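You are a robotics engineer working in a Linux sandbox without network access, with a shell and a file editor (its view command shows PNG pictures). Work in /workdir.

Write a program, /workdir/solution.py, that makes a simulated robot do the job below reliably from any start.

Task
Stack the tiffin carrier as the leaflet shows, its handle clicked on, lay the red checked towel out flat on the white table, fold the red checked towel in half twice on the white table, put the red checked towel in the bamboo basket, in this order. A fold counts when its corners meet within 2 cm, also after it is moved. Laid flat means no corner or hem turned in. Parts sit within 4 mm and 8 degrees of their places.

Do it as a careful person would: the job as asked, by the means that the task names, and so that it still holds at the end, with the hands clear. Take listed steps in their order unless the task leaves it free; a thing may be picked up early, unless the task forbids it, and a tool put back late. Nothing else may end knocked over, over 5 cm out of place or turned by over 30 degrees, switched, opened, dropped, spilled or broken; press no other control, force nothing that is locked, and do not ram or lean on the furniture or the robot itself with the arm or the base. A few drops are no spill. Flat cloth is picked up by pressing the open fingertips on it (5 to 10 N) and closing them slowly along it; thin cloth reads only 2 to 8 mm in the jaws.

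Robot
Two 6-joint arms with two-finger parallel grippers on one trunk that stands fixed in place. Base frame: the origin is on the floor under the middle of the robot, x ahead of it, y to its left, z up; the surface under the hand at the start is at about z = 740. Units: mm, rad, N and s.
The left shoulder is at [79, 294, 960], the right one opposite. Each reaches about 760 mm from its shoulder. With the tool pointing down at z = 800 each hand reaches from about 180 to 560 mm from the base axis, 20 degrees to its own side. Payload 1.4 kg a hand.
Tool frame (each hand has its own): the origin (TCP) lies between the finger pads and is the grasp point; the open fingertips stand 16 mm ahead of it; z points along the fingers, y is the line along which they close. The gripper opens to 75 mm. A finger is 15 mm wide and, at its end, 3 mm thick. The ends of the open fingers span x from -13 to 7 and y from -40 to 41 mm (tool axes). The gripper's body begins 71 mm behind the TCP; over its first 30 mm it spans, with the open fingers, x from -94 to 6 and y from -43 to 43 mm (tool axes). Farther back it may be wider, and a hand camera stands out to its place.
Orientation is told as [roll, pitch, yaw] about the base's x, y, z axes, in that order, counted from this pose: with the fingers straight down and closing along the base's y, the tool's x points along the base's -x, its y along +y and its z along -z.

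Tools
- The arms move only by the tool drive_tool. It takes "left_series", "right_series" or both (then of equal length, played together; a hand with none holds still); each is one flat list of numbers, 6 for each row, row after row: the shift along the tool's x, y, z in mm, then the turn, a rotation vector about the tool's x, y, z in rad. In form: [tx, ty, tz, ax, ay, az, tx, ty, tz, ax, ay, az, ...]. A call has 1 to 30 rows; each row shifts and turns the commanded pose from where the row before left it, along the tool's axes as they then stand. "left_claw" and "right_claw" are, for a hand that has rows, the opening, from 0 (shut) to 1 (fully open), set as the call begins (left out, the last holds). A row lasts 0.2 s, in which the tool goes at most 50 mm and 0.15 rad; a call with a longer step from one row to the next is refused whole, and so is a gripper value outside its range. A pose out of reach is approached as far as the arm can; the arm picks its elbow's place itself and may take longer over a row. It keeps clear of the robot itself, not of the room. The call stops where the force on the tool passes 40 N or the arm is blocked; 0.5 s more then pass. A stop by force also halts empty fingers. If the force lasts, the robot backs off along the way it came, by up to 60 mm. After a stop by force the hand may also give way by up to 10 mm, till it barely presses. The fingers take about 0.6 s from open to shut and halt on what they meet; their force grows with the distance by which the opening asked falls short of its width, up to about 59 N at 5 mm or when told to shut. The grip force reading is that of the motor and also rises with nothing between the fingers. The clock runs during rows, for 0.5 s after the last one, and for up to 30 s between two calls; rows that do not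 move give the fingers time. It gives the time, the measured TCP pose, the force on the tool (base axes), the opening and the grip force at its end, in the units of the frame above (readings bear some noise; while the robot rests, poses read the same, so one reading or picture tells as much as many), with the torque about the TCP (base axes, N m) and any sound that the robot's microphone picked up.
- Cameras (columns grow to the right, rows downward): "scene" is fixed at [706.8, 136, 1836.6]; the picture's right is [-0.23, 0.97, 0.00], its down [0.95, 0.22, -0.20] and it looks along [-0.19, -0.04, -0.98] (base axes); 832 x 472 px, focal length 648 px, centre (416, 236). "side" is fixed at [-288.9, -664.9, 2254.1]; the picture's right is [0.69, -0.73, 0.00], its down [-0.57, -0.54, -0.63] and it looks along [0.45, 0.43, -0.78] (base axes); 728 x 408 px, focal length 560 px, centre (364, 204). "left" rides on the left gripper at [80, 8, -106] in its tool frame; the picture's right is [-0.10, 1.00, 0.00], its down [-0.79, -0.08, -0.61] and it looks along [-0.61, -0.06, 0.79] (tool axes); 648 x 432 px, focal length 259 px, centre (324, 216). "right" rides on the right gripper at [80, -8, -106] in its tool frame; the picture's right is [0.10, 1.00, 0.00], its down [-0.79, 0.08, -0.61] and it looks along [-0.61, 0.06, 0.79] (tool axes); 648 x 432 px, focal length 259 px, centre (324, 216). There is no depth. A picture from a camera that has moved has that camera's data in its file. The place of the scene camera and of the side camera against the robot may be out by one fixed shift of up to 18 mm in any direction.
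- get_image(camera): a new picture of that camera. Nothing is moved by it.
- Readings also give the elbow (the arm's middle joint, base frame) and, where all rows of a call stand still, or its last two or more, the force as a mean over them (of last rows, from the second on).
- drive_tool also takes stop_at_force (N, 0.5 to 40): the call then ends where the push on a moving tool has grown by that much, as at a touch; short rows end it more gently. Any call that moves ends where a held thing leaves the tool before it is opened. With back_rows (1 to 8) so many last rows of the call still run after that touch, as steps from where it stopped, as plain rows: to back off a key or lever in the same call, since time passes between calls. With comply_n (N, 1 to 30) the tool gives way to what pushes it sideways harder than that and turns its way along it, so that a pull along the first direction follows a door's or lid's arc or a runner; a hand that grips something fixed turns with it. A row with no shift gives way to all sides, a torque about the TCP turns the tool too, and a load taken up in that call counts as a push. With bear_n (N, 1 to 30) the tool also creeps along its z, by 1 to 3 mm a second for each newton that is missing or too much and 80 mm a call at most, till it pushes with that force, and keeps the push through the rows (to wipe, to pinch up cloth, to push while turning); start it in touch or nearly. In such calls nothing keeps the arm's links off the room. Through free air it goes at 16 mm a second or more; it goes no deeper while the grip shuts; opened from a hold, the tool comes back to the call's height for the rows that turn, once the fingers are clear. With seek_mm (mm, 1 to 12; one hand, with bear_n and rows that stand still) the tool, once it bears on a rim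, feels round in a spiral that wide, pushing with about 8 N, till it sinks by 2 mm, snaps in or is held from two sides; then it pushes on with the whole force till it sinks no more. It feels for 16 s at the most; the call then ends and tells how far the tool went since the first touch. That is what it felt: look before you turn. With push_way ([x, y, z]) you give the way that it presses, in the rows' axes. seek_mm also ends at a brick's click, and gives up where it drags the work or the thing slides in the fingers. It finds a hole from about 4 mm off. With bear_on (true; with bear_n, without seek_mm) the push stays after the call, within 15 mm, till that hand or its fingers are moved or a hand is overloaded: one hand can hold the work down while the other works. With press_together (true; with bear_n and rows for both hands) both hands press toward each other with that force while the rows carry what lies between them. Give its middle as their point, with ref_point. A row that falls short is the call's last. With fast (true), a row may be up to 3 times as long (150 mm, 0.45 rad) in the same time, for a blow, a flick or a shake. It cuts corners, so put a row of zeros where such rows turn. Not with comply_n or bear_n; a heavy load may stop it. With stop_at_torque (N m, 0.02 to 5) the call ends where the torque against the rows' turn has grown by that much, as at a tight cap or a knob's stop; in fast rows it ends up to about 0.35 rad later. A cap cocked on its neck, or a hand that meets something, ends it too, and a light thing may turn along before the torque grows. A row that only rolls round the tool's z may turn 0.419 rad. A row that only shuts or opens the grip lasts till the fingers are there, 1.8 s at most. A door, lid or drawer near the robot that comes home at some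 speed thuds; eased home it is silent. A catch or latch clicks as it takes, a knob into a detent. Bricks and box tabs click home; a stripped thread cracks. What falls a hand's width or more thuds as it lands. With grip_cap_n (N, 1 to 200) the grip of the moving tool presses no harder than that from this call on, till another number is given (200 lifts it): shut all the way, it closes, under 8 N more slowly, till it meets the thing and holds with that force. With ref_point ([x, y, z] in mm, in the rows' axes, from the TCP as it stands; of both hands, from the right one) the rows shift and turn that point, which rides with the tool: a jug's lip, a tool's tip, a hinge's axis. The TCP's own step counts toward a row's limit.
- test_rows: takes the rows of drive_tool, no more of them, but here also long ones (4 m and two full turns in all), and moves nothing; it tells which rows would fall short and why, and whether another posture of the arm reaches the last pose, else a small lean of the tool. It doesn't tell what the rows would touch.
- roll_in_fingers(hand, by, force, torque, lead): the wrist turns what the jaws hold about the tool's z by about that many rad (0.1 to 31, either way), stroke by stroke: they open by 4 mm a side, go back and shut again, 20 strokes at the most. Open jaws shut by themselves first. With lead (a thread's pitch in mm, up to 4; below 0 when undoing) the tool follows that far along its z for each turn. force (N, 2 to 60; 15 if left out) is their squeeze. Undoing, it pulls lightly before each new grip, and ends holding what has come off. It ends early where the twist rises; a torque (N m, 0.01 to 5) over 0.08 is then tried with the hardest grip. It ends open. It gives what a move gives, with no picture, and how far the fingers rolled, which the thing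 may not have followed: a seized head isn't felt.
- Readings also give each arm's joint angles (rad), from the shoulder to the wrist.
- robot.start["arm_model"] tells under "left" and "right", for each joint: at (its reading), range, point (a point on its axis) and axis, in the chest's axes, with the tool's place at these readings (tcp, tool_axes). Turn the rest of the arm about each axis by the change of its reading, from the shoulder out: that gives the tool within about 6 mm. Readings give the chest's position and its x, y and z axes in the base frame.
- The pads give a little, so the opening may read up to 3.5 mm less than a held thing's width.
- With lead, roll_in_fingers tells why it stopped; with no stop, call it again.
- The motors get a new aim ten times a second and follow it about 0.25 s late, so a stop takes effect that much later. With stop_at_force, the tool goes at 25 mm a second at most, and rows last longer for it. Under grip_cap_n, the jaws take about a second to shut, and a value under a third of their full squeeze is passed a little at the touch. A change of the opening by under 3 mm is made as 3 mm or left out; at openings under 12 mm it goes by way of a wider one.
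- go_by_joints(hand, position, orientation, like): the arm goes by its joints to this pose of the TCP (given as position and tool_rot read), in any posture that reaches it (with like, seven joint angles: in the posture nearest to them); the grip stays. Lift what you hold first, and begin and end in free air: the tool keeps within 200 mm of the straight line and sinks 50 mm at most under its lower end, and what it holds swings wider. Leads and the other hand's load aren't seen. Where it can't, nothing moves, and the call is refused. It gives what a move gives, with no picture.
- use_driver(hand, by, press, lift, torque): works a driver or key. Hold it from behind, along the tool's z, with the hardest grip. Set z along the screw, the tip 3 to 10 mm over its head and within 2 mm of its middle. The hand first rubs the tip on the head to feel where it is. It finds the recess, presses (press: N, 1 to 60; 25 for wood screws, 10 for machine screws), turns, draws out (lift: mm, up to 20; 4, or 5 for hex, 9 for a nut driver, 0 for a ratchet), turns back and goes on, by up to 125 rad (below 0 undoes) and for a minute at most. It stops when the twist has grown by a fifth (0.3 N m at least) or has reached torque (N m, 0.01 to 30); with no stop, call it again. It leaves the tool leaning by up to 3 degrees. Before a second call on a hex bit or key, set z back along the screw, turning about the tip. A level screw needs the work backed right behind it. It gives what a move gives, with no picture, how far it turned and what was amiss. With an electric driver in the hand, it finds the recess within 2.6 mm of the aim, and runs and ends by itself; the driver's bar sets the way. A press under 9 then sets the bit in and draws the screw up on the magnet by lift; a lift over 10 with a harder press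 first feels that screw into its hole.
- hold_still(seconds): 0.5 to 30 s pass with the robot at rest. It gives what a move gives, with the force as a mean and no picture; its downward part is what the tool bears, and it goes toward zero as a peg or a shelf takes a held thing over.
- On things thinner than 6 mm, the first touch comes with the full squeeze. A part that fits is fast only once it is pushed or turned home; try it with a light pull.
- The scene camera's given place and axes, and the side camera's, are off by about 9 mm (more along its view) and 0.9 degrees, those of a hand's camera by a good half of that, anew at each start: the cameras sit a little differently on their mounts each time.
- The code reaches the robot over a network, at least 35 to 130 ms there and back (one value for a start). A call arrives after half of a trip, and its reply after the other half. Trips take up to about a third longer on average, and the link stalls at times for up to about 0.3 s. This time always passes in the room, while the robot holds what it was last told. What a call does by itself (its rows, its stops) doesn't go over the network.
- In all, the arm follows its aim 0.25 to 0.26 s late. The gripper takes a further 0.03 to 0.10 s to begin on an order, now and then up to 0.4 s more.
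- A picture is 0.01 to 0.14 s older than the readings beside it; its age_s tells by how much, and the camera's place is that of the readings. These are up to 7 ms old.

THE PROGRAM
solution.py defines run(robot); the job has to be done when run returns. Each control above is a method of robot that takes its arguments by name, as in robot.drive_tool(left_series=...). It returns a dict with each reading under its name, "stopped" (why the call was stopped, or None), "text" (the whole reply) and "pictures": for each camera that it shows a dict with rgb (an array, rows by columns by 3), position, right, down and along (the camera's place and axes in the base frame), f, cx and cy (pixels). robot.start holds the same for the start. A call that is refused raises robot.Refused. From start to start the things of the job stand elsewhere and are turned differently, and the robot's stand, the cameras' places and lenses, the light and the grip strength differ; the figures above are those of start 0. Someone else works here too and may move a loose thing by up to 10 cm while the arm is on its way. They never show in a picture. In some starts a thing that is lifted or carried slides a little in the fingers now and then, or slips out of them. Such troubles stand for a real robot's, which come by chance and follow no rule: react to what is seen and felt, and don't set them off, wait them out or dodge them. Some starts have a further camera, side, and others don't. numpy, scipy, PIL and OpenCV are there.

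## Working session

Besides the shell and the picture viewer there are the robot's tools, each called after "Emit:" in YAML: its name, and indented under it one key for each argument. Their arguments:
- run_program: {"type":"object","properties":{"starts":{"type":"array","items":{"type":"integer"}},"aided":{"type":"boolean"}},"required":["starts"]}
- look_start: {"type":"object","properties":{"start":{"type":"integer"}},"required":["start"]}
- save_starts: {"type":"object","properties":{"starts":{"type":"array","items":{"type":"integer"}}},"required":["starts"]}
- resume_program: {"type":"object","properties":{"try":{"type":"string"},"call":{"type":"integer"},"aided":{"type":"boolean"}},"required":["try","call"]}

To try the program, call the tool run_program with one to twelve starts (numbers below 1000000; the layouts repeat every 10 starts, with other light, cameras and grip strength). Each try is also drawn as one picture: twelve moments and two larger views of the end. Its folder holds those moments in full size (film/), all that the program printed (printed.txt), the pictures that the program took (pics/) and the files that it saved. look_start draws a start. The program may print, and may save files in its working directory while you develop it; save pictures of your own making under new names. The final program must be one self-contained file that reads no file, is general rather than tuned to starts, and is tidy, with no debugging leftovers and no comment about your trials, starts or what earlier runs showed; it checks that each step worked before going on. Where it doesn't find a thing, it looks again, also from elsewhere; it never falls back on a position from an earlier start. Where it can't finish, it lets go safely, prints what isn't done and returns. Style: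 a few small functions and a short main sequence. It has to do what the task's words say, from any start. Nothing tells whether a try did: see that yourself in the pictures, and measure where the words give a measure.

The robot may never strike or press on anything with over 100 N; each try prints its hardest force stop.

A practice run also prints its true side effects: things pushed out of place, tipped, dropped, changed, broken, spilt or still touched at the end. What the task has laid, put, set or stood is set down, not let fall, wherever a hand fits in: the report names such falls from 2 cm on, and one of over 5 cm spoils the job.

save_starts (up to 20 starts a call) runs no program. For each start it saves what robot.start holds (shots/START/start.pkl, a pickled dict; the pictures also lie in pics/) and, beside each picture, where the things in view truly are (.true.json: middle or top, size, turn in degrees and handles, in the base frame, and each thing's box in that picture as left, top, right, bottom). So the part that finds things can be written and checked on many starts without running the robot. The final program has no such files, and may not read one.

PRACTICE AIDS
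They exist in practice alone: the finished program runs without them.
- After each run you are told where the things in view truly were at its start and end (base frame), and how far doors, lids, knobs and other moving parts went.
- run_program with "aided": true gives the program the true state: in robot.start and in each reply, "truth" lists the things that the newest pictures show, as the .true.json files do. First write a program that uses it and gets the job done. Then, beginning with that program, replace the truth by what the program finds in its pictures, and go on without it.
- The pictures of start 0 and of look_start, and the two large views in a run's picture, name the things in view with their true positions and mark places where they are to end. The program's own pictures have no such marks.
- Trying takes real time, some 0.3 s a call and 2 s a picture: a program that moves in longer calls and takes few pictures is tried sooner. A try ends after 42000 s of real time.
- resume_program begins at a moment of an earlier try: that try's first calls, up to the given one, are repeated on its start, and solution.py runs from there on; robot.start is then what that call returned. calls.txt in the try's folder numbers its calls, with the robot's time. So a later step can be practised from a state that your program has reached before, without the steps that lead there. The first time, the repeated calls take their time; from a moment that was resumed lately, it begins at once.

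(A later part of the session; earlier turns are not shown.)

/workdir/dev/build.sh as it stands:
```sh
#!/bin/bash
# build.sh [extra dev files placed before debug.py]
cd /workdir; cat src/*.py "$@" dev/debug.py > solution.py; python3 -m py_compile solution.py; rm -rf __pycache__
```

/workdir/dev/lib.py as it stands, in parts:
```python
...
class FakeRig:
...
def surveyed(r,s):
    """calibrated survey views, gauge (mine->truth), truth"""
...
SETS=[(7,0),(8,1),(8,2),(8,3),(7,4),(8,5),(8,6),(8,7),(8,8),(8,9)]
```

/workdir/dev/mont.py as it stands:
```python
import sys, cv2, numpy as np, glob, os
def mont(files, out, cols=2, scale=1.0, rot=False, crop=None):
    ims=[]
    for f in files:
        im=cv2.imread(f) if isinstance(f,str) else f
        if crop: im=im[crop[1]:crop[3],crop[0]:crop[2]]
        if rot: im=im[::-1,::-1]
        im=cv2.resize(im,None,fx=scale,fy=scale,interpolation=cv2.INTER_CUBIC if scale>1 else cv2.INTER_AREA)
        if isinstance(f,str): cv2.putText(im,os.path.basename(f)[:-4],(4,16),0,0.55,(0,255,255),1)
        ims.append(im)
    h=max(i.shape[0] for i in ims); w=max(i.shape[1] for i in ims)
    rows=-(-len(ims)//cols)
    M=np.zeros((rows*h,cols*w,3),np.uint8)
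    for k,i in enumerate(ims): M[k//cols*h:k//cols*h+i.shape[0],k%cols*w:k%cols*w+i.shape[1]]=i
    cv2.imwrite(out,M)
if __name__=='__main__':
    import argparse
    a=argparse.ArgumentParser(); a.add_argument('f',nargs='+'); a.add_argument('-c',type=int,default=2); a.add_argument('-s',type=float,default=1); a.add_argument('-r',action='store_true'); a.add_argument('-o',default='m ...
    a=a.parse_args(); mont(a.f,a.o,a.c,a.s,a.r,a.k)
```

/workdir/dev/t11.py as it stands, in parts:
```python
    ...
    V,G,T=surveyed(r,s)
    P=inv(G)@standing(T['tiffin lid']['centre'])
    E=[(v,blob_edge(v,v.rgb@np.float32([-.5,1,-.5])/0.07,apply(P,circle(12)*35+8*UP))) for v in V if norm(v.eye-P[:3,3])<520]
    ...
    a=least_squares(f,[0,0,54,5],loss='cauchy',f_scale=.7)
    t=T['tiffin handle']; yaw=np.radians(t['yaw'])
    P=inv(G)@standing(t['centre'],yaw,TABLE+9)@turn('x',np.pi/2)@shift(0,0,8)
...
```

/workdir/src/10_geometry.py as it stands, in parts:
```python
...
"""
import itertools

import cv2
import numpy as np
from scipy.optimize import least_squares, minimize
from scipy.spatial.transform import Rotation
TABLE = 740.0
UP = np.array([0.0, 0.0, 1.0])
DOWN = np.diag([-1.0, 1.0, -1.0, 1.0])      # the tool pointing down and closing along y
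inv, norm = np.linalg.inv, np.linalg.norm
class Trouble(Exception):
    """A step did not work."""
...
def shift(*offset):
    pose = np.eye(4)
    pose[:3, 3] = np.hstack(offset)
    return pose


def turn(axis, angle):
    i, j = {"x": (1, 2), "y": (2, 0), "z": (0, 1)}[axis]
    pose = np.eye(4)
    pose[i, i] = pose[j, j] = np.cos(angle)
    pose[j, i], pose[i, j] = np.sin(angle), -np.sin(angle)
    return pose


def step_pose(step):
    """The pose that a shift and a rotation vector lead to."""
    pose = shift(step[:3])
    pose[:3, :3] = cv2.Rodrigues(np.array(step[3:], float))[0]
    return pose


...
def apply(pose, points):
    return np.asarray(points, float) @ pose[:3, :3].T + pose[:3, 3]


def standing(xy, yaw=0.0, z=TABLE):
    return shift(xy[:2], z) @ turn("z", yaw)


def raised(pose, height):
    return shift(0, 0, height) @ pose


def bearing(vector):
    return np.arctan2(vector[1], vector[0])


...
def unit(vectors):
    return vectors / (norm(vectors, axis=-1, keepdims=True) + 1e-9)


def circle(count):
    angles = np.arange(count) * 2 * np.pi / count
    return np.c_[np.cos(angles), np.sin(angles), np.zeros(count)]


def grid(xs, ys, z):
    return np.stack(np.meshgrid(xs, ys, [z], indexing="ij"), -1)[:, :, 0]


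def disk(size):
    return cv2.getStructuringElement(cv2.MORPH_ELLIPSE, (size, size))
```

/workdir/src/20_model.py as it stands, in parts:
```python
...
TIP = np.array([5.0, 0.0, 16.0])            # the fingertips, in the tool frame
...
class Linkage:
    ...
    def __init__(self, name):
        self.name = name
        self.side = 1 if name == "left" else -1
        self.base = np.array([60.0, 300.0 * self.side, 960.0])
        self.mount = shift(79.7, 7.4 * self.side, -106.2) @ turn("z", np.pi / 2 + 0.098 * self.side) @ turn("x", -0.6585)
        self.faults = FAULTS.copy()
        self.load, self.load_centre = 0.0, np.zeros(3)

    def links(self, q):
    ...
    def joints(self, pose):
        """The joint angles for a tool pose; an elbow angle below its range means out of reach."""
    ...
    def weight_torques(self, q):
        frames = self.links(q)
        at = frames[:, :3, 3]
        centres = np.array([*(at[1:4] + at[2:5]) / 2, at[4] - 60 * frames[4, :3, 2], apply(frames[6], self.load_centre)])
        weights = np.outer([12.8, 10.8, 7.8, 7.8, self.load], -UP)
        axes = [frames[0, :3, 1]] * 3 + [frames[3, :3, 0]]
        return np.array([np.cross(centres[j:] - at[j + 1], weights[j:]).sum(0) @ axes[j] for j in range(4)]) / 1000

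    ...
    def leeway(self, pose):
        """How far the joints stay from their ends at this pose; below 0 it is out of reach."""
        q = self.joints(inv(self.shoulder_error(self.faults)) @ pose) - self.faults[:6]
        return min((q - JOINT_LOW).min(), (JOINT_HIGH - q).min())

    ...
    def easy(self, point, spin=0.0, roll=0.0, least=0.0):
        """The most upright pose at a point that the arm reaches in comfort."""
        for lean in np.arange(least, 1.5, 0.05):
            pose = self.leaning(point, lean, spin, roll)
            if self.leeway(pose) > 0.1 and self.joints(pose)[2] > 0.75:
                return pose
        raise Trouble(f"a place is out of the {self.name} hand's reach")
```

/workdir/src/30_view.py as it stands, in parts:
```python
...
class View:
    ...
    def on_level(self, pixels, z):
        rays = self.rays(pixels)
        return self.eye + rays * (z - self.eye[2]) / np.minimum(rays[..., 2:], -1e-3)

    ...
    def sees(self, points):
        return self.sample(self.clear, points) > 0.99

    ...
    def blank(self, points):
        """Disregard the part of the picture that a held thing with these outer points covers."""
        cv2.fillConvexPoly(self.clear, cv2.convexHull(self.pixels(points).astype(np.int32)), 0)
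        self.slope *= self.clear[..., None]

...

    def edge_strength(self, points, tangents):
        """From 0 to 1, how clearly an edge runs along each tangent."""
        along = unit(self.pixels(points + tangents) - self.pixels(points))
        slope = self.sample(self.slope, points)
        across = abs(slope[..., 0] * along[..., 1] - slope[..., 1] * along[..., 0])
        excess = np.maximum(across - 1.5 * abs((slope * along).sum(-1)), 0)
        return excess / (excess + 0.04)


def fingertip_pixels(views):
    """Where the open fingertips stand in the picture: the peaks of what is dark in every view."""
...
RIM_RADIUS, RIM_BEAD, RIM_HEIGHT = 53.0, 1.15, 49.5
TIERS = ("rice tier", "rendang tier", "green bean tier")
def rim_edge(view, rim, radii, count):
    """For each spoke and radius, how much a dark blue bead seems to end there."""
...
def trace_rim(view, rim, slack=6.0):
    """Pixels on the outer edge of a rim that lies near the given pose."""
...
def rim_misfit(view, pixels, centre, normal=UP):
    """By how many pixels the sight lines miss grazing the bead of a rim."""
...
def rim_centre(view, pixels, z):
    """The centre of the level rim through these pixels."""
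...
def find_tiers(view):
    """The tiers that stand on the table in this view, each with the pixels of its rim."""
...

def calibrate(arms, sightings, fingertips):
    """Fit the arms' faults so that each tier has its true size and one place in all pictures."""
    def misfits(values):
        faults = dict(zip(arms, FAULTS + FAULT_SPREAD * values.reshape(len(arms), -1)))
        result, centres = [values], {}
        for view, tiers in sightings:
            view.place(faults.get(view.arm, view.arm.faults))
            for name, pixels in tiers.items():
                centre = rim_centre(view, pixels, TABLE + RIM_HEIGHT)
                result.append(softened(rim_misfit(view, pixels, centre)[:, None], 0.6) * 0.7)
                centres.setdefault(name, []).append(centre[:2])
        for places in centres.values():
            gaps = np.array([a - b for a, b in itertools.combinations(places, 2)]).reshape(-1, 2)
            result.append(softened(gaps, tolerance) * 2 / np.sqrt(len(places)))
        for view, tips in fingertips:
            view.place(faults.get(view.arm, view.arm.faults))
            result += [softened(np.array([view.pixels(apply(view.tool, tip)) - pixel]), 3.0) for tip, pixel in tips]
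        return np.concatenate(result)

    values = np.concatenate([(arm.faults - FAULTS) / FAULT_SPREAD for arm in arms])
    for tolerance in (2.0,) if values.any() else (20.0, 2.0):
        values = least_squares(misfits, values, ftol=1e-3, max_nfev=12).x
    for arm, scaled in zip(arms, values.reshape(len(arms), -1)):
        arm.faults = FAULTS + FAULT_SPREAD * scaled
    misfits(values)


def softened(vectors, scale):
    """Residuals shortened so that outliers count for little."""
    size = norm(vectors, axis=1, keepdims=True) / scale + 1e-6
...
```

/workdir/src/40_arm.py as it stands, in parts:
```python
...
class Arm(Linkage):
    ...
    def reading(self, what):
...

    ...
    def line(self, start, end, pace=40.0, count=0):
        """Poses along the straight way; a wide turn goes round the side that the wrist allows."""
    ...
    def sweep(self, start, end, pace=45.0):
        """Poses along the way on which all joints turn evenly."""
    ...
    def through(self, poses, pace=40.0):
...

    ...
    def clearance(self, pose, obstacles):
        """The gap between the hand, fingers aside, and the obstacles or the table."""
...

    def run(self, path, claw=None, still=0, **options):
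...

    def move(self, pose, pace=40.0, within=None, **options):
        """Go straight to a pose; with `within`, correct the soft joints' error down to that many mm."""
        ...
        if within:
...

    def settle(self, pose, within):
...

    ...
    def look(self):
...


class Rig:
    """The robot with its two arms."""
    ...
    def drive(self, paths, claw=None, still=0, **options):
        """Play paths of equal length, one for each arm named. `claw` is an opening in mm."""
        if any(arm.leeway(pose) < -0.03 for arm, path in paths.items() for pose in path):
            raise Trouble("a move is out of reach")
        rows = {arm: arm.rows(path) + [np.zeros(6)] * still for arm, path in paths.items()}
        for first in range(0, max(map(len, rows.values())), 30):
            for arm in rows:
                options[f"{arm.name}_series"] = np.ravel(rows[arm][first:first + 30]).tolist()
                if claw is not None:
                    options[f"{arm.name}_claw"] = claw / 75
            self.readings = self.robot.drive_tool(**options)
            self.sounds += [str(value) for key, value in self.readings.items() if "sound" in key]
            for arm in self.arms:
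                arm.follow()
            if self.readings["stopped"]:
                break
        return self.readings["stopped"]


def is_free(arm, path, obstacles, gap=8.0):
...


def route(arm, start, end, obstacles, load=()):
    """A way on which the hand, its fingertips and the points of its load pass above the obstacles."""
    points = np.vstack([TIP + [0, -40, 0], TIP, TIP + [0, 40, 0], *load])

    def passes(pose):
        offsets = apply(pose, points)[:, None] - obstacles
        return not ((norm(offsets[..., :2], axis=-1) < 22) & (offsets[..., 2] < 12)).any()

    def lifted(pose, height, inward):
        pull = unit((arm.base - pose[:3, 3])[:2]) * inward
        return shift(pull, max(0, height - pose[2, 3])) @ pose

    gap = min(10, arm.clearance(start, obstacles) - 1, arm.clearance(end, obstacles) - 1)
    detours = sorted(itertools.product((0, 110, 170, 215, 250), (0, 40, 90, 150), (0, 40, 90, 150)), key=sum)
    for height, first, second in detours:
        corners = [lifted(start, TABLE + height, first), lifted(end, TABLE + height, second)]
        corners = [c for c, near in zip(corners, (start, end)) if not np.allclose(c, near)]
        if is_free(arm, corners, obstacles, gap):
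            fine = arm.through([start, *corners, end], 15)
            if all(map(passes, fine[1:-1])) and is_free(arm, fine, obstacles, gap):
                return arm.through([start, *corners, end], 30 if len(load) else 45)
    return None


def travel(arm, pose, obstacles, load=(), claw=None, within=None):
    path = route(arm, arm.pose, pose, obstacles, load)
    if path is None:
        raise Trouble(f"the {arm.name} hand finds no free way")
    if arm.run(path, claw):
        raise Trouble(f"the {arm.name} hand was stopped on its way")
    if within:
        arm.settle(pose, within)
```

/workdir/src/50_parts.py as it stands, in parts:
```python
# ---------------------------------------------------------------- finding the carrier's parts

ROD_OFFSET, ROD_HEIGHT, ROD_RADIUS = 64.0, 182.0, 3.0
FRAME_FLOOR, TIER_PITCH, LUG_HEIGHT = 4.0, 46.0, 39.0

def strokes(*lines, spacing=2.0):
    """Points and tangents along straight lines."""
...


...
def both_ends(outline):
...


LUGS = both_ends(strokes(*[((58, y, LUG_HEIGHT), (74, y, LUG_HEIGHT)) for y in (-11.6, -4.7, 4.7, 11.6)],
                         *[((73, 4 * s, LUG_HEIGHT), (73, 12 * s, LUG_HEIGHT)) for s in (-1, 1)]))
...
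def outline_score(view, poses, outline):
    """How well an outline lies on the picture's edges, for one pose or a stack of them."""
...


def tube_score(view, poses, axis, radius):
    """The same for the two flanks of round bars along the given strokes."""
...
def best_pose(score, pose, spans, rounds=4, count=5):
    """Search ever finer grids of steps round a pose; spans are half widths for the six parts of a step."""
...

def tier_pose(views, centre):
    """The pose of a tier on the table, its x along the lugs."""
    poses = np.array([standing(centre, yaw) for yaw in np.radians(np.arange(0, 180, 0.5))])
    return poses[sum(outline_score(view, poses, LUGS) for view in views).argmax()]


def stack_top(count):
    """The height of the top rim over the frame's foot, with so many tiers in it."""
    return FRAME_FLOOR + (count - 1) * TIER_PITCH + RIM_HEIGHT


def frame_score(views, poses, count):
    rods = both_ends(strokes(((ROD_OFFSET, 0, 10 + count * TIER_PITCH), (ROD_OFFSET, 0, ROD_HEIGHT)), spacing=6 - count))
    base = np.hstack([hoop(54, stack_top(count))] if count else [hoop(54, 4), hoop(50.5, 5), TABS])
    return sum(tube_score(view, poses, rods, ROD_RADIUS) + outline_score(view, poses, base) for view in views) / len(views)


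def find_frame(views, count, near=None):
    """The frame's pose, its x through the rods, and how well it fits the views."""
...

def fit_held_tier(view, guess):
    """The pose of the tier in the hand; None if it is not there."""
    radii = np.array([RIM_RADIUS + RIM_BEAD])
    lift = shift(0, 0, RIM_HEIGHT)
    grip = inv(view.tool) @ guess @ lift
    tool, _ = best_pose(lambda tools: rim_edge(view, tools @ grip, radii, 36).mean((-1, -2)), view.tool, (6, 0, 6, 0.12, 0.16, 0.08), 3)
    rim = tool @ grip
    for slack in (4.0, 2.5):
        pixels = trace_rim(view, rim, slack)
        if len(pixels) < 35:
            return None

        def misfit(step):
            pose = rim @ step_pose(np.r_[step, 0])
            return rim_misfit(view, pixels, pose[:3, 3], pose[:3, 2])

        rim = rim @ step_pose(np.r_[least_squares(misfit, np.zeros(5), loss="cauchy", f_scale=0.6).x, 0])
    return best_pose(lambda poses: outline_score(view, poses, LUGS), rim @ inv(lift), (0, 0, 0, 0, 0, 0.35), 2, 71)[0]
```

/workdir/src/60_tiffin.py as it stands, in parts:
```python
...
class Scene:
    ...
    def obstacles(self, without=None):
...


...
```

```bash
cd /workdir && python3 - <<'E'
p='src/30_view.py'; s=open(p).read()
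s=s.replace('''def calibrate(arms, sightings, fingertips):
    """Fit the arms' faults so that each tier has its true size and one place in all pictures."""''','''def calibrate(arms, sightings, fingertips):
    """Fit the arms' faults so that each rim has its true size and one place in all pictures.

    A sighting is a view with, for each rim in it, a name, its height and its pixels.
    """''')
s=s.replace('''        for view, tiers in sightings:
            view.place(faults.get(view.arm, view.arm.faults))
            for name, pixels in tiers.items():
                centre = rim_centre(view, pixels, TABLE + RIM_HEIGHT)''','''        for view, rims in sightings:
            view.place(faults.get(view.arm, view.arm.faults))
            for name, height, pixels in rims:
                centre = rim_centre(view, pixels, height)''')
s=s.replace('''    def edge_strength(self, points, tangents):''','''    def blobs(self, weights):
        """The outlines, where the gripper does not hide them, of the patches whose weighted colour exceeds 1."""
        mask = (cv2.GaussianBlur(self.rgb @ np.float32(weights), (0, 0), 0.7) > 1) & (self.clear > 0)
        free = cv2.erode(self.clear, disk(5), borderValue=0) > 0
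        contours = cv2.findContours(mask.astype(np.uint8), cv2.RETR_EXTERNAL, cv2.CHAIN_APPROX_NONE)[0]
        outlines = [c[:, 0][free[c[:, 0, 1], c[:, 0, 0]]] for c in contours if len(c) > 30]
        return [outline.astype(float) for outline in outlines if len(outline) > 30]

    def edge_strength(self, points, tangents):''')
open(p,'w').write(s)

p='src/20_model.py'; s=open(p).read()
s=s.replace('''        self.load, self.load_centre = 0.0, np.zeros(3)
''','''        self.held, self.hold = None, np.eye(4)      # the part in the hand, and the tool's pose in its axes
''')
s=s.replace('''apply(frames[6], self.load_centre)])''','''(frames[6] @ inv(self.hold))[:3, 3]])''')
s=s.replace('''7.8, self.load]''','''7.8, self.held.weight if self.held else 0]''')
s=s.replace('''        raise Trouble(f"a place is out of the {self.name} hand's reach")
''','''        raise Trouble(f"a place is out of the {self.name} hand's reach")

    def eased(self, pose):
        """A pose, tipped away from the shoulder by the little that may be needed to reach it."""
        pivot = shift(pose[:3, 3]) @ turn("z", bearing(pose[:3, 3] - self.base))
        tipped = (pivot @ turn("y", -lean) @ inv(pivot) @ pose for lean in np.arange(0, 0.25, 0.04))
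        return next((option for option in tipped if self.leeway(option) > 0.08), pose)
''')
open(p,'w').write(s)

p='src/40_arm.py'; s=open(p).read()
s=s.replace('''            if self.readings["stopped"]:
                break
        return self.readings["stopped"]''','''            if self.readings["stopped"] and "stop_at_force" in options:
                return True
            if self.readings["stopped"]:
                raise Trouble(self.readings["stopped"])
        return False''')
s=s.replace('''"""Play paths of equal length, one for each arm named. `claw` is an opening in mm."""''','''"""Play paths of equal length, one for each arm named; True at a touch. `claw` is an opening in mm."""''')
s=s[:s.index('def route(')]+'''def route(arm, start, end, obstacles, load=()):
    """A way on which the hand, its fingertips and the points of its load pass above the obstacles."""
    points = np.vstack([TIP + [0, -25, 0], TIP, TIP + [0, 25, 0], *load])

    def passes(pose):
        offsets = apply(pose, points)[:, None] - obstacles
        return not ((norm(offsets[..., :2], axis=-1) < 22) & (offsets[..., 2] < 6)).any()

    def lifted(pose, height, inward):
        if height <= pose[2, 3] and not inward:
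            return pose
        return arm.eased(shift(unit((arm.base - pose[:3, 3])[:2]) * inward, max(0, height - pose[2, 3])) @ pose)

    gap = min(10, arm.clearance(start, obstacles) - 1, arm.clearance(end, obstacles) - 1)
    detours = sorted(itertools.product((0, 110, 170, 215, 250, 275), (0, 40, 90, 150), (0, 40, 90, 150)), key=sum)
    for connect, (height, first, second) in itertools.product((arm.line, arm.sweep), detours):
        up, down = lifted(start, TABLE + height, first), lifted(end, TABLE + height, second)
        if is_free(arm, (up, down), obstacles, gap):
            fine, path = (arm.line(start, up, pace) * (up is not start) + connect(up, down, pace)
                          + arm.line(down, end, pace) * (down is not end) for pace in (15, 30 if len(load) else 45))
            if is_free(arm, fine, obstacles, gap) and all(map(passes, fine[1:-2])):
                return path
    return None


def travel(arm, pose, obstacles, claw=None, within=None):
    path = route(arm, arm.pose, pose, obstacles, apply(inv(arm.hold), arm.held.body) if arm.held else ())
    if path is None:
        raise Trouble(f"the {arm.name} hand finds no free way")
    arm.run(path, claw)
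    if within:
        arm.settle(pose, within)


def rise(arm, height):
    """Go straight up to a height over the table, or as far as the arm reaches."""
    poses = (arm.eased(raised(arm.pose, lift)) for lift in np.arange(20, TABLE + height + 20 - arm.pose[2, 3], 20))
    arm.run(arm.through([arm.pose, *itertools.takewhile(lambda pose: arm.leeway(pose) > 0.03, poses)]))


'''
open(p,'w').write(s)

p='src/50_parts.py'; s=open(p).read()
a=s.index('def tier_pose'); b=s.index('def stack_top')
s=s[:a]+s[b:]
s=s[:s.index('def fit_held_tier')]
s=s.replace('''    return sum(tube_score(view, poses, rods, ROD_RADIUS) + outline_score(view, poses, base) for view in views) / len(views)''','''    return np.mean([tube_score(view, poses, rods, ROD_RADIUS) + outline_score(view, poses, base) * (0.4 if count else 1)
                    for view in views], 0)''')
s+='''def find_table_edge(views):
    """A pose on the table's near edge, its x pointing onto the table."""
    edge = strokes(((0, -450, 0), (0, 450, 0)), spacing=10)
    poses = np.array([standing((x, 0), yaw) for x in np.arange(150, 420, 2.0) for yaw in np.arange(-0.08, 0.081, 0.008)])
    return poses[sum(outline_score(view, poses, edge) for view in views).argmax()]


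# ---------------------------------------------------------------- the carrier's loose parts

Grip = collections.namedtuple("Grip", "pose width cost")       # the tool's pose in the part's axes


class Part:
    """A loose part of the carrier. Its pose is None while it is not known.

    `seat` is its height over the frame's foot when it is mounted, `guides` are the points that go onto the rods,
    `yaws` are the turns under which it looks the same, and `body` are points on its outside.
    """

    yaws = (0, np.pi)
    slide = np.array([8, 0.7, 8, 0.02, 0.3, 0.06])      # how it may shift and turn between the fingers

    def __init__(self, name, seat):
        self.name, self.seat, self.pose = name, seat, None

    def fit(self, views, guess, pivot, spreads, first=None):
        """The pose that its outline shows, about `spreads` from the guess in the pivot's axes; None if it is not there."""
        def moved(step):
            return pivot @ step_pose(step * spreads) @ inv(pivot) @ guess

        def misfits(step):
            errors = [softened(self.misfit(view, pixels, moved(step))[:, None], slack / 4) for view, pixels in traces]
            return np.concatenate([step] + [7 * error / np.sqrt(len(error)) for error in errors])

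        step, pose = np.zeros(6), guess if first is None else first
        for slack in (6.0, 3.0):
            traces = [(view, self.trace(view, pose, slack)) for view in views]
            traces = [(view, pixels) for view, pixels in traces if len(pixels) >= 30]
            if not traces:
                return None
            step = least_squares(misfits, step, ftol=1e-4, max_nfev=30).x
            pose = moved(step)
        errors = np.concatenate([self.misfit(view, pixels, pose) for view, pixels in traces])
        return pose if np.percentile(abs(errors), 70) < 2 else None

    def confirm(self, views, pose):
        """Its exact pose, if it stands near the given one."""
        return self.fit(views, pose, shift(pose[:3, 3]), np.array([10, 10, 0, 0, 0, 0.2]))

    def in_hand(self, view, guess):
        return self.fit([view], guess, view.tool, self.slide)

    def stances(self):
        return [self.pose @ turn("z", yaw) for yaw in self.yaws]

    def resting(self, place, yaw):
        return standing(place, yaw)


class Tier(Part):
    """A bowl with two forked lugs along its x. It is held by its wall."""

    weight = 3.5
    guides = np.array([[ROD_OFFSET, 0, LUG_HEIGHT - 2], [-ROD_OFFSET, 0, LUG_HEIGHT - 2]])
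    body = np.vstack([circle(16) * 52, circle(6) * 25, circle(16) * 56 + 52 * UP, guides * [1.12, 1, 1]])

    def trace(self, view, pose, slack):
        return trace_rim(view, pose @ shift(0, 0, RIM_HEIGHT), slack)

    def misfit(self, view, pixels, pose):
        return rim_misfit(view, pixels, apply(pose, RIM_HEIGHT * UP), pose[:3, 2])

    @staticmethod
    def turned_to_lugs(views, pose, span):
        if pose is None:
            return None
        poses = np.array([pose @ turn("z", yaw) for yaw in np.arange(-span, span, 0.004)])
        return poses[gaussian_filter1d(sum(outline_score(view, poses, LUGS) for view in views), 2).argmax()]

    def find(self, views):
        seen = [(view, rim_centre(view, view.tiers[self.name], TABLE + RIM_HEIGHT)) for view in views if self.name in view.tiers]
        if not seen:
            return None
        views, centres = zip(*largest_group(seen, 4))
        return self.turned_to_lugs(views, standing(np.median(centres, 0)), np.pi / 2)

    def in_hand(self, view, guess):
        rim, radii = inv(view.tool) @ guess @ shift(0, 0, RIM_HEIGHT), np.array([RIM_RADIUS + RIM_BEAD])
        starts = [view.tool @ turn("y", pitch) for pitch in (0, -0.3, 0.3)]
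        tool, _ = max((best_pose(lambda tools: rim_edge(view, tools @ rim, radii, 36).mean((-1, -2)), start, (6, 0, 8, 0, 0.16, 0.08), 3)
                       for start in starts), key=lambda found: found[1])
        pose = self.fit([view], guess, view.tool, self.slide, tool @ inv(view.tool) @ guess)
        return self.turned_to_lugs([view], pose, 0.35)

    def grips(self):
        return [Grip(turn("z", side * slant) @ shift(11 * lean - 9, 51.8 * side, RIM_HEIGHT - 13) @ turn("y", -lean) @ DOWN @ shift(-TIP),
                     3, 0.2 * abs(lean - 0.15) + 0.1 * slant)
                for side in (1, -1) for slant in (0.17, 0.26, 0.45, 0.7) for lean in (0, 0.08, 0.15, 0.22, 0.3, 0.45, 0.6)]


def largest_group(found, spread):
    """Of (item, place) pairs, those that most others agree with."""
    places = np.array([place for _, place in found])
    near = norm(places[:, None] - places, axis=-1) < spread
    return list(itertools.compress(found, near[near.sum(1).argmax()]))


class ColouredPart(Part):
    """A part that is found by a convex patch of colour, which the points `patch` span."""

    def misfit(self, view, pixels, pose):
        hull = view.pixels(apply(pose, self.patch))
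        hull = hull[cv2.convexHull(hull.astype(np.float32), returnPoints=False).ravel()]
        normals = unit(np.roll(hull, -1, 0) - hull) @ [[0, -1], [1, 0]]
        return (pixels @ normals.T - (hull * normals).sum(1)).max(1) + 0.45

    def trace(self, view, pose, slack):
        pixels = np.vstack(view.blobs(self.colour) + [np.zeros((0, 2))])
        return pixels[abs(self.misfit(view, pixels, pose)) < slack ** 2 * 90 / norm(view.eye - pose[:3, 3])]

    def candidates(self, view):
        """Poses on the table at which a patch of this colour has the right shape."""
        for pixels in view.blobs(self.colour):
            places = view.on_level(pixels, TABLE + 12)[:, :2]
            centre, size, angle = cv2.minAreaRect(places.astype(np.float32))
            if 65 < max(size) < 125 and 230 < centre[0] < 760 and abs(centre[1] - 100) < 400:
                pose = self.confirm([view], self.resting(centre, np.radians(angle + 90 * (size[0] > size[1]))))
                if pose is not None and np.percentile(abs(self.misfit(view, pixels, pose)), 80) < 2.5:
                    yield pose

    def find(self, views):
        seen = [((view, pose), pose[:2, 3]) for view in views for pose in self.candidates(view)]
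        if not seen:
            return None
        views, poses = zip(*[item for item, _ in largest_group(seen, 20)])
        return self.confirm(views, poses[-1])


class Lid(ColouredPart):
    """A green disc that is held by its knob."""

    weight = 0.8
    yaws = np.arange(24) * np.pi / 12
    colour = (-7, 14, -7)
    patch = circle(60) * 53.1 + 7.8 * UP
    body = np.vstack([circle(16) * 54, circle(6) * 25, 27 * UP])
    slide = np.array([4, 0.7, 4, 0.03, 0.2, 0.01])

    def grips(self):
        return [Grip(shift(0, 0, 22) @ turn("y", -lean) @ DOWN @ shift(-1, 0, 3 * lean - 10), 16, 0.25 * abs(lean - 0.2))
                for lean in np.arange(0.1, 0.91, 0.1)]


class Handle(ColouredPart):
    """A wooden bar along x, with a socket at each end that opens along -z."""

    weight = 0.6
    colour = (6.2, 0, -6.2)
    patch = np.array(list(itertools.product((-1, 1), repeat=3)))[:, None] * [[40.4, 8.2, 4.8], [40.4, 6.2, 6.8]]
    patch = patch.reshape(-1, 3)
    guides = np.array([[ROD_OFFSET, 0, -SOCKET_REACH], [-ROD_OFFSET, 0, -SOCKET_REACH]])
    body = np.vstack([patch[::2], guides, guides * [1.12, 1, 0], [[0, 0, 7]]])
    sockets = both_ends(strokes(((ROD_OFFSET, 0, -6), (ROD_OFFSET, 0, -SOCKET_REACH))))
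    on_side = turn("x", -np.pi / 2) @ turn("z", np.pi / 2)     # axes of a lying handle: x along the sockets, z up
    slide = np.array([6, 0.7, 6, 0.01, 0.2, 0.01])

    @property
    def upright(self):
        return self.pose[2, 2] > 0.7

    def resting(self, place, yaw):
        return standing(place, yaw, TABLE + 9) @ inv(self.on_side)

    def stances(self):
        return super().stances() if self.upright else [self.pose]

    def find(self, views):
        """It may lie on either side or stand on its sockets."""
        bar = super().find(views)
        if bar is None:
            return None
        place, yaw = bar[:2, 3], bearing(bar[:2, 2])
        views = sorted((view for view in views if view.sees(apply(bar, self.patch)).mean() > 0.4),
                       key=lambda view: norm(view.eye - bar[:3, 3]))[:6]
        guesses = self.resting(place, yaw), self.resting(place, yaw + np.pi), standing(place, yaw + np.pi / 2, TABLE + SOCKET_REACH)
        poses = [pose for pose in (self.confirm(views, guess) for guess in guesses) if pose is not None]
        note('handle stances', *[self.socket_score(views, pose) for pose in poses])
        return max(poses, key=lambda pose: self.socket_score(views, pose), default=None)

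    def socket_score(self, views, pose):
        return best_pose(lambda poses: sum(tube_score(view, poses, self.sockets, 7.2) for view in views), pose, (1.5, 0, 0, 0, 0, 0), 1)[1]

    def grips(self):
        """From above, across the wood."""
        axes, width = (np.eye(4), 18) if self.upright else (self.on_side @ shift(0, 0, 5) @ turn("z", np.pi / 2), 14)
        return [Grip(axes @ turn("z", yaw) @ turn("y", -lean) @ DOWN @ shift(2, 0, -6), width, 0.4 * lean)
                for yaw in self.yaws[:2 - self.upright] for lean in (0, 0.1, 0.2, 0.35, 0.5, 0.65)]

    def socket_grips(self):
        """On a socket of the lying handle, at a slant that allows it to be tipped upright."""
        return [Grip(self.on_side @ shift(18.5, end, -4.5) @ turn("y", -0.76) @ DOWN @ shift(-TIP), 15, 0) for end in (ROD_OFFSET, -ROD_OFFSET)]


'''
s=s.replace('''FRAME_FLOOR, TIER_PITCH, LUG_HEIGHT = 4.0, 46.0, 39.0''','''FRAME_FLOOR, TIER_PITCH, LUG_HEIGHT, SOCKET_REACH = 4.0, 46.0, 39.0, 22.5''')
s=s.replace("finding the carrier's parts","finding the frame and the table's edge")
open(p,'w').write(s)

p='src/10_geometry.py'; s=open(p).read()
s=s.replace('import itertools\n','import collections\nimport itertools\n').replace('from scipy.optimize','from scipy.ndimage import gaussian_filter1d\nfrom scipy.optimize')
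open(p,'w').write(s)
E
cat > dev/t12.py <<'E'
from lib import *
def note(*a): print(*[round(x,2) if isinstance(x,float) else x for x in a[1:]],end=' ')
for r,s in SETS:
    V,G,T=surveyed(r,s); t=time.time()
    print(s,end=' ')
    p=Lid('lid',0).find(V); print('lid',None if p is None else (G@p)[:2,3]-T['tiffin lid']['centre'][:2],sum(len(list(Lid('l',0).candidates(v))) for v in V),end=' ')
    p=Handle('h',0).find(V); print('handle',None if p is None else (apply(G@p,[0,0,-7.5])-T['tiffin handle']['centre'],np.degrees(bearing((G@p)[:2,0])).round(1)-T['tiffin handle']['yaw']),sum(len(list(Handle('l',0).candidates(v))) for v in V),end=' ')
    e=G@find_table_edge(V); print('edge',e[0,3].round(1),np.degrees(bearing(e[:2,0])).round(1),round(time.time()-t,1))
E
cd dev; python3 t12.py
```

```text
0 lid [-0.53  0.9 ] 8 handle (array([ 0.5 , -0.74,  0.  ]), np.float64(0.09999999999999432)) 9 edge 319.2 -0.1 2.8
1 lid [-1.1   0.84] 9 handle (array([-0.74, -0.21,  0.  ]), np.float64(0.5)) 5 edge 319.9 0.3 2.2
2 lid [-0.43  0.52] 8 handle (array([ 0.02, -1.  ,  0.  ]), np.float64(0.09999999999999432)) 8 edge 319.9 0.0 2.2
3 lid [-1.69  1.37] 9 handle (array([0.18, 0.4 , 0.  ]), np.float64(-0.29999999999999716)) 7 edge 321.2 -0.0 2.6
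4 lid [0.51 1.28] 7 handle (array([1.81, 0.74, 0.  ]), np.float64(1.0999999999999943)) 5 edge 271.8 0.3 2.1
5 lid [0.7  0.01] 1 handle (array([0.51, 0.08, 0.  ]), np.float64(-0.29999999999999716)) 5 edge 320.0 -0.4 1.6
6 lid [-0.02 -0.88] 7 handle (array([1.19, 0.59, 0.  ]), np.float64(0.09999999999999432)) 7 edge 222.2 -0.1 2.3
7 lid [-0.82 -0.37] 8 handle (array([ 0.79, -1.37,  0.  ]), np.float64(-0.5)) 7 edge 320.5 0.0 2.4
8 lid [-0.73 -1.84] 4 handle (array([ 0.84, -0.62,  0.  ]), np.float64(-0.7000000000000028)) 4 edge 319.8 -0.2 1.7
9 lid [-0.34  0.48] 7 handle (array([ 0.23, -0.06,  0.  ]), np.float64(0.0)) 8 edge 321.6 -0.1 2.6
```

```bash
cd /workdir && cat > src/60_tiffin.py <<'E'
# ---------------------------------------------------------------- what stands where

class Scene:
    """What is known of the things on the table."""

    def __init__(self, rig):
        self.rig = rig
        self.sightings, self.fingertips = [], []
        self.loose = [Tier(name, FRAME_FLOOR + level * TIER_PITCH) for level, name in enumerate(TIERS)]
        self.loose += [Lid("lid", FRAME_FLOOR + 3 * TIER_PITCH), Handle("handle", ROD_HEIGHT + 6)]
        self.mounted, self.frame, self.edge = [], None, None

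    @property
    def stacked(self):
        return min(len(self.mounted), len(TIERS))

    def obstacles(self, without=None):
        points = [apply(part.pose, part.body) for part in self.loose + self.mounted if part is not without and part.pose is not None]
        points.append(apply(self.frame, [(x, 0, z) for x in (-ROD_OFFSET, ROD_OFFSET) for z in np.linspace(0, ROD_HEIGHT, 13)]))
        return np.vstack(points)

    def rims(self, view):
        """The rims of the loose tiers in a view, as the calibration takes them."""
        view.tiers = find_tiers(view)
        return [((part.name, self.round), TABLE + RIM_HEIGHT, view.tiers[part.name]) for part in self.loose if part.name in view.tiers]

    @property
    def round(self):
        return len(self.fingertips)

    def free_places(self, part):
        places = apply(self.edge, grid(np.arange(100, 221, 30), np.arange(-60, 141, 40), 0).reshape(-1, 3))[:, :2]
        room = norm(places[:, None] - self.obstacles(part)[:, :2], axis=-1).min(1)
        order = (norm(places - [420, 80], axis=1) - 2 * np.minimum(room, 170)).argsort()
        return places[order][room[order] > 80][:3]


# Postures to look from: x, y, lean, spin and roll.
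LOOKOUTS = {"right": ((400, -190, 0, 0, 0), (400, -110, 0, 1.0, -0.3), (430, -90, 0, -1.2, 0.3),
                      (300, -130, 0, 0.5, 0.3), (480, -120, 0.35, 0.2, 0)),
            "left": ((360, 300, 0, 0, 0), (420, 330, 0, -1.2, 0.3), (400, 120, 0, -0.6, 0), (500, 130, 0.4, 0, 0),
                     (410, 160, 0, 1.7, -0.35), (300, 130, 0, 0.4, -0.3), (420, 140, 0, 0.4, 0.2))}


def look_around(arm):
    views = []
    for x, y, lean, spin, roll in LOOKOUTS[arm.name]:
        arm.run(arm.sweep(arm.pose, arm.easy((x, y, TABLE + 225 + 35 * arm.side), spin, roll, lean)), claw=75)
        views.append(arm.look())
    return views


def survey(scene):
    """Look over the table from several postures, calibrate both arms by it and find the carrier's parts."""
    left, right = scene.rig.arms
    park(left)
    rise(right, 180)
    from_right = look_around(right)
    park(right)
    from_left = look_around(left)
    scene.fingertips += [(views[-1], fingertip_pixels(views)) for views in (from_right, from_left)]
    views = from_right + from_left
    for _ in range(2):
        sightings = [(view, scene.rims(view)) for view in views]
        calibrate(scene.rig.arms, scene.sightings + sightings, scene.fingertips[:2])
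    scene.sightings += sightings
    for part in scene.loose:
        part.pose = part.find(views)
    scene.frame, _ = find_frame(from_left, scene.stacked)
    scene.edge = find_table_edge(views)
    note('survey', scene.frame, *[part.pose for part in scene.loose])


def park(arm):
    rise(arm, 240)
    arm.run(arm.sweep(arm.pose, arm.easy((280, 400 * arm.side, TABLE + 260))))


# ---------------------------------------------------------------- taking and setting down parts

Plan = collections.namedtuple("Plan", "arm start grip goal")


def plan_move(scene, arm, part, grips, goals, approach):
    """The best way to take a part and bring it to one of the goals, or None.

    `approach` gives the tool's poses from its arrival near a goal to the goal itself.
    """
    def comfort(poses):
        leeway = min(map(arm.leeway, poses))
        gap = min(arm.clearance(pose, obstacles) for pose in poses) if leeway > 0.04 else 0
        return min(leeway, 0.25) + min(gap, 18) / 60 + min(arm.leeway(poses[-1]), 0.6) / 10 if gap > 7 else -np.inf

    obstacles, options = scene.obstacles(part), []
    for grip in grips:
        starts = [(comfort(from_above(start, grip.pose)), start) for start in part.stances()]
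        ends = [(comfort(approach(goal, grip.pose)), goal) for goal in goals]
        starts, ends = (sorted(found, key=lambda item: -item[0])[:2] for found in (starts, ends))
        options += [(min(a, b) + max(a, b) / 10 - grip.cost, start, grip, goal)
                    for (a, start), (b, goal) in itertools.product(starts, ends) if min(a, b) > 0]
    for _, start, grip, goal in sorted(options, key=lambda option: -option[0])[:8]:
        if in_frame(scene, start) or route(arm, from_above(start, grip.pose)[0], approach(goal, grip.pose)[0],
                                           obstacles, apply(inv(grip.pose), part.body)):
            return Plan(arm, start, grip, goal)
    return None


def from_above(pose, hold):
    return [raised(pose, 60) @ hold, pose @ hold]


def in_frame(scene, pose):
    return norm((pose - scene.frame)[:2, 3]) < 25


def check_hold(arm):
    """Look how the part sits in the hand. Gives the view, with the part blanked out."""
    part, view = arm.held, arm.look()
    pose = part.in_hand(view, view.tool @ inv(arm.hold)) if arm.opening > 0.8 else None
    if pose is None:
        raise Trouble(f"the {part.name} is not in the hand as it should be")
    arm.hold = inv(pose) @ view.tool
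    note('held', arm.hold)
    view.blank(apply(pose, part.body))
    return view


def take(scene, part, plan):
    arm, start, grip, _ = plan
    note('take', part.name, arm.name, grip.pose, start, plan.goal)
    travel(arm, raised(start, 60) @ grip.pose, scene.obstacles(), claw=grip.width + 20, within=3)
    for height in (24, 0):
        view = arm.look()
        seen = part.confirm([view], start)
        note('seen', seen)
        if seen is None or norm((seen - start)[:3, 3]) > 7:
            raise Trouble(f"the {part.name} is not where it was")
        scene.sightings.append((view, scene.rims(view)))
        start = seen
        arm.move(raised(start, height) @ grip.pose, pace=12, within=1.5)
    arm.grip(0)
    arm.held, arm.hold = part, grip.pose
    if not max(0.8, grip.width - 5) < arm.opening < grip.width + 4:
        raise Trouble(f"the fingers did not close on the {part.name} properly")
    arm.move(raised(start, 60) @ grip.pose, pace=15, within=4)
    check_hold(arm)


def release(arm, way_out=30 * UP):
    arm.grip(min(arm.opening + 12, 75))
    arm.held = None
    arm.move(shift(way_out) @ arm.pose, pace=12, within=3)


def set_down(arm, pose, way_out=30 * UP):
    arm.move(raised(pose, 8) @ arm.hold, pace=15, within=2)
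    arm.move(raised(pose, -4) @ arm.hold, pace=4)
    release(arm, way_out)


def find_again(scene, arm, part, pose):
    """Look at a part that has just been set down."""
    rise(arm, 110)
    views = []
    for spin in np.array([0.9, 0, -0.9]) * np.sign(arm.angles[5]):
        arm.run(arm.sweep(arm.pose, arm.easy(np.r_[pose[:2, 3], TABLE + 130], spin, least=0.1)))
        views.append(arm.look())
    part.pose = part.find(views)
    note('found again', part.pose)
    if part.pose is None:
        raise Trouble(f"the {part.name} is not where it was set down")


def bring_closer(scene, part):
    """Move a part, with either hand, to where the left hand can take it in comfort."""
    left = scene.rig.left
    goals = [part.resting(place, bearing(place - left.base[:2]) + yaw) for place in scene.free_places(part) for yaw in (-0.5, 0, 0.5)]
    if isinstance(part, Handle) and part.upright:
        goals = [standing(goal[:2, 3], bearing(goal[:2, 2]), TABLE + SOCKET_REACH) for goal in goals]
    goals = [goal @ inv(part.pose) @ stance for goal in goals for stance in part.stances()]
    for arm in scene.rig.arms:
        plan = plan_move(scene, arm, part, part.grips(), goals, from_above)
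        if plan:
            if arm is not left:
                park(left)
            take(scene, part, plan)
            travel(arm, raised(plan.goal, 60) @ arm.hold, scene.obstacles(part))
            set_down(arm, plan.goal)
            find_again(scene, arm, part, plan.goal)
            if arm is not left:
                park(arm)
            return
    raise Trouble(f"the {part.name} is out of reach")


def stand_up(scene, handle):
    """Tip the lying handle onto its sockets; it rocks the last few degrees by itself."""
    arm = scene.rig.left
    tipped = shift(0, -7, 0) @ turn("x", 0.13) @ shift(0, 7, SOCKET_REACH)
    goals = [standing(place, yaw) @ tipped for place in scene.free_places(handle) for yaw in np.arange(24) * np.pi / 12]
    plan = plan_move(scene, arm, handle, handle.socket_grips(), goals, from_above)
    if not plan:
        return bring_closer(scene, handle)
    take(scene, handle, plan)
    travel(arm, raised(plan.goal, 60) @ arm.hold, scene.obstacles(handle))
    check_hold(arm)
    set_down(arm, plan.goal, 28 * plan.goal[:3, 1] + 10 * UP)
    return find_again(scene, arm, handle, plan.goal)


# ---------------------------------------------------------------- building up the carrier

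# Offsets to try when a part does not go in: along the line of the rods, across it, and turned.
NUDGES = ((0, 0, 0), (0, 2.2, 0), (0, -2.2, 0), (2.5, 0, 0), (-2.5, 0, 0), (0, 0, 0.04), (0, 0, -0.04))


def over_frame(arm, seat, hold, part):
    """The tool's poses beside the frame, where the camera sees it, above the rods, and on the way down."""
    over = raised(seat, ROD_HEIGHT + 16 - part.seat - part.body[:, 2].min()) @ hold
    aside = (over - seat)[:2, 3] if isinstance(part, Tier) else over[:2, 0] * 0.3
    beside = shift(-115 * aside / max(1, norm(aside)), 0) @ over
    return [arm.eased(beside), arm.eased(over), raised(over, -10 - 30 * isinstance(part, Tier)), raised(seat, 25) @ hold, seat @ hold]


def aim_at_frame(scene, view, seat):
    """Make sure that the frame has not been moved, and correct the seat for the hand's present error."""
    frame, score = best_pose(lambda poses: frame_score([view], poses, scene.stacked), scene.frame, (7, 7, 0, 0, 0, 0), count=9)
    elsewhere, other_score = find_frame([view], scene.stacked)
    note('frame', frame, score, elsewhere, other_score)
    if other_score > 1.5 * score and norm((elsewhere - scene.frame)[:2, 3]) > 6:
        raise Trouble("the frame is not where it was")
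    return shift(np.clip((frame - scene.frame)[:3, 3] / 2, -1.2, 1.2)) @ seat


def thread(arm, part, seat, nudges):
    """Lower a part until both of its guides are on the rods. Gives the seat as it proved to be."""
    entry = ROD_HEIGHT - part.guides[0, 2] - part.seat
    for x, y, yaw in nudges:
        aim = seat @ shift(x, y, 0) @ turn("z", yaw)
        arm.move(arm.eased(raised(aim, entry + 7) @ arm.hold), pace=20, within=0.7)
        arm.look()  # DEBUG
        arm.move(raised(aim, entry - 14) @ arm.hold, pace=4)
        check_hold(arm)
        depths = TABLE + ROD_HEIGHT - apply(arm.pose @ inv(arm.hold), part.guides)[:, 2]
        note('depths', depths)
        if depths.min() > part.threaded:
            return aim
        arm.move(raised(arm.pose, 20), pace=8)
        check_hold(arm)
    raise Trouble(f"the {part.name} does not go onto the rods")


def lower_onto_seat(arm, part, seat):
    for x, y, _ in (NUDGES[0], *NUDGES[3:5], *NUDGES[1:3]):
        aim = seat @ shift(x, y, 0)
        arm.move(raised(aim, 11) @ arm.hold, pace=10, within=1.2)
        arm.move(raised(aim, -7) @ arm.hold, pace=4)
        height = (inv(seat) @ arm.pose @ inv(arm.hold))[2, 3]
        note('seat', inv(seat) @ arm.pose @ inv(arm.hold))
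        if height < 2.2:
            return
    raise Trouble(f"the {part.name} does not go down into its place")


def click_on(arm, handle, seat):
    way = inv(arm.pose)[:3, :3] @ -UP
    for force in (12, 30):
        arm.run([], still=15, bear_n=force, push_way=way.tolist())
        note('pressed', inv(seat) @ arm.pose @ inv(arm.hold), arm.rig.sounds)
        arm.look()  # DEBUG
    for _ in range(6):  # DEBUG
        arm.move(raised(arm.pose, 8))  # DEBUG
        if arm.reading("contact_force")[2] < 2: break  # DEBUG


def inspect(scene, part, seat):
    """Look at the carrier from three sides: is the part in its place, and where is the frame now?"""
    arm, views = scene.rig.left, []
    rise(arm, 240)
    for spin in np.array([1.2, 0, -1.2]) * np.sign(arm.angles[5]):
        back = apply(turn("z", bearing(seat[:3, 3] - arm.base) + spin), [15, 0, 0])
        arm.run(arm.sweep(arm.pose, arm.easy(np.r_[seat[:2, 3], TABLE + 250] - back, spin)))
        views.append(arm.look())
    if isinstance(part, Tier):
        rims = [(view, trace_rim(view, raised(seat, RIM_HEIGHT))) for view in views]
    part.pose = part.fit(views, seat, seat, np.array([6, 6, 6, 0.1, 0.1, 0.1]))
    scene.frame, _ = find_frame(views, scene.stacked, scene.frame)
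    if part.pose is None:
        raise Trouble(f"the {part.name} is not on the carrier")
    error = inv(raised(scene.frame, part.seat)) @ part.pose
    note('inspect', scene.frame, error)
    return norm(error[:2, 3]) < 3.5 and error[2, 3] < 2.5 and norm(error[:2, 2]) < 0.05


def plan_mount(scene, part):
    arm = scene.rig.left
    seats = [raised(scene.frame, part.seat) @ turn("z", yaw) for yaw in part.yaws]
    return plan_move(scene, arm, part, part.grips(), seats, lambda seat, hold: over_frame(arm, seat, hold, part))


def mount(scene, part):
    """Put the next part on the carrier."""
    arm = scene.rig.left
    if part.pose is None:
        raise Trouble(f"the {part.name} is not in sight")
    for _ in range(3):
        if isinstance(part, Handle) and not part.upright:
            stand_up(scene, part)
    plan = plan_mount(scene, part)
    if not plan:
        bring_closer(scene, part)
        plan = plan_mount(scene, part)
    if not plan:
        raise Trouble(f"there is no way to put the {part.name} on")
    take(scene, part, plan)
    seat = plan.goal
    if not in_frame(scene, plan.start):
        travel(arm, over_frame(arm, seat, arm.hold, part)[0], scene.obstacles(part))
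        seat = aim_at_frame(scene, check_hold(arm), seat)
        arm.move(over_frame(arm, seat, arm.hold, part)[1], pace=25, within=3)
        check_hold(arm)
    if not isinstance(part, Lid):
        seat = thread(arm, part, seat, NUDGES)
    (click_on if isinstance(part, Handle) else lower_onto_seat)(arm, part, seat)
    release(arm)
    if not inspect(scene, part, seat):
        note('NOT SEATED')
    scene.loose.remove(part)
    scene.mounted.append(part)


E
python3 - <<'E'
p='src/50_parts.py'; s=open(p).read()
s=s.replace('''    weight = 3.5
''','''    weight, threaded = 3.5, 5.0
''').replace('''    weight = 0.6
''','''    weight, threaded = 0.6, 2.0
''')
open(p,'w').write(s)
p='src/60_tiffin.py'; s=open(p).read()
s=s.replace('''    if isinstance(part, Tier):
        rims = [(view, trace_rim(view, raised(seat, RIM_HEIGHT))) for view in views]
''','')
open(p,'w').write(s)
E
cat > src/90_main.py <<'E'
# ---------------------------------------------------------------- the job

def let_go(scene, arm):
    """Put back what the hand holds, open it and lift it clear."""
    part = arm.held
    try:
        if part and arm.opening > 0.8 and (arm.pose @ inv(arm.hold))[2, 3] > part.pose[2, 3] + 5:
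            if in_frame(scene, arm.pose @ inv(arm.hold)):
                rise(arm, ROD_HEIGHT + 10 + arm.hold[2, 3] - part.body[:, 2].min())
            travel(arm, raised(part.pose, 60) @ arm.hold, scene.obstacles(part))
            set_down(arm, part.pose)
    except Trouble:
        arm.move(raised(arm.pose, TABLE + 10 - arm.pose[2, 3]), pace=10, stop_at_force=8)
    if arm.held or arm.opening < 10:
        release(arm, np.zeros(3))
    rise(arm, 240)


def persist(scene, step, *arguments, tries=5):
    """Do a step; after a mishap, let go, look over the table anew and try again."""
    for remaining in reversed(range(tries)):
        try:
            return step(scene, *arguments)
        except (Trouble, scene.rig.robot.Refused) as trouble:
            note('TROUBLE', trouble)
            for arm in scene.rig.arms:
                let_go(scene, arm)
            if not remaining:
                raise
            survey(scene)


def run(robot):
    scene = Scene(Rig(robot))
    survey(scene)
    for part in list(scene.loose):
        persist(scene, mount, part, tries=3)


E
cat > dev/t13.py <<'E'
from lib import *
import lib
for r,s in SETS:
    V,G,T=surveyed(r,s); sc=Scene(FakeRig()); sc.rig.left.faults=V[-1].arm.faults; sc.rig.right.faults=V[0].arm.faults
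    P=lambda n: inv(G)@standing(T[n]['centre'],np.radians(T[n]['yaw']))
    sc.frame=P('tiffin frame'); sc.edge=inv(G)@standing((T['white table']['top'][0]-417,0))
    for p,n in zip(sc.loose,TIERS+('tiffin lid','tiffin handle')): p.pose=P(n)
    h=sc.loose[-1]; h.pose=raised(h.pose,9)@turn('x',np.pi/2)@shift(0,0,7.5)
    print(s,end=' ')
    for part in list(sc.loose):
        t=time.time()
        if part is h:
            tipped = shift(0, -7, 0) @ turn("x", 0.13) @ shift(0, 7, SOCKET_REACH)
            goals = [standing(place, yaw) @ tipped for place in sc.free_places(h) for yaw in np.arange(24) * np.pi / 12]
            pl=plan_move(sc,sc.rig.left,h,h.socket_grips(),goals,from_above)
            print('stand',pl and (pl.goal[:2,3].round(),sc.rig.left.joints(pl.goal@pl.grip.pose).round(1)),end=' ')
            if pl: h.pose=pl.goal@inv(tipped)@shift(0,0,22.5)
        pl=plan_mount(sc,part)
        print(part.name[:3],pl and round(float(np.arccos(-pl.grip.pose[2,2])),2),'%.0fs'%(time.time()-t),end=' ')
        part.pose=raised(sc.frame,part.seat); sc.loose.remove(part); sc.mounted.append(part)
    print()
E
cd dev; python3 t13.py
```

```text
0 ric 0.15 0s ren 0.15 0s gre 0.3 0s lid 0.9 0s stand (array([425.,  20.]), array([-1. ,  1. ,  1.6,  0.7,  0.7, -1.3])) han 0.0 0s 
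1 ric 0.15 0s ren 0.15 0s gre 0.45 0s lid 0.8 0s stand (array([422.,  59.]), array([-1. ,  0.9,  1.8,  0.6,  0.7, -1.3])) han 0.0 0s 
2 ric 0.15 0s ren 0.22 0s gre 0.45 0s lid 0.8 0s stand (array([420.,  22.]), array([-1. ,  1. ,  1.6,  0.7,  0.7, -1.3])) han 0.0 0s 
3 ric 0.15 0s ren 0.15 0s gre 0.45 0s lid 0.8 0s stand (array([438.,  60.]), array([-0.9,  0.9,  1.8,  0.6,  0.7, -1.4])) han 0.0 0s 
4 ric 0.15 0s ren 0.22 0s gre 0.3 0s lid 0.5 0s stand (array([425.,  61.]), array([-1. ,  0.9,  1.8,  0.6,  0.7, -1.4])) han 0.0 0s 
5 ric 0.15 0s ren 0.3 0s gre 0.45 0s lid 0.7 0s stand (array([410.,  97.]), array([-0.9,  0.8,  2. ,  0.4,  0.7, -1.4])) han 0.0 0s 
6 ric 0.15 0s ren 0.15 0s gre 0.15 0s lid 0.2 0s stand (array([433.,  68.]), array([-0.9,  0.9,  1.9,  0.5,  0.7, -1.4])) han 0.0 0s 
7 ric 0.15 0s ren 0.22 0s gre 0.45 0s lid 0.7 0s stand (array([420.,  13.]), array([-1. ,  1. ,  1.6,  0.7,  0.7, -1.3])) han 0.2 0s 
8 ric 0.15 0s ren 0.22 0s gre 0.45 0s lid 0.6 0s stand (array([417., 101.]), array([-0.9,  0.8,  2. ,  0.4,  0.7, -1.4])) han 0.0 0s 
9 ric 0.15 0s ren 0.15 0s gre 0.45 0s lid 0.9 0s stand (array([427.,  23.]), array([-1. ,  1. ,  1.6,  0.7,  0.7, -1.3])) han 0.0 0s 
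```

```bash
cd /workdir
dev/build.sh
```

```text
(no output)
```

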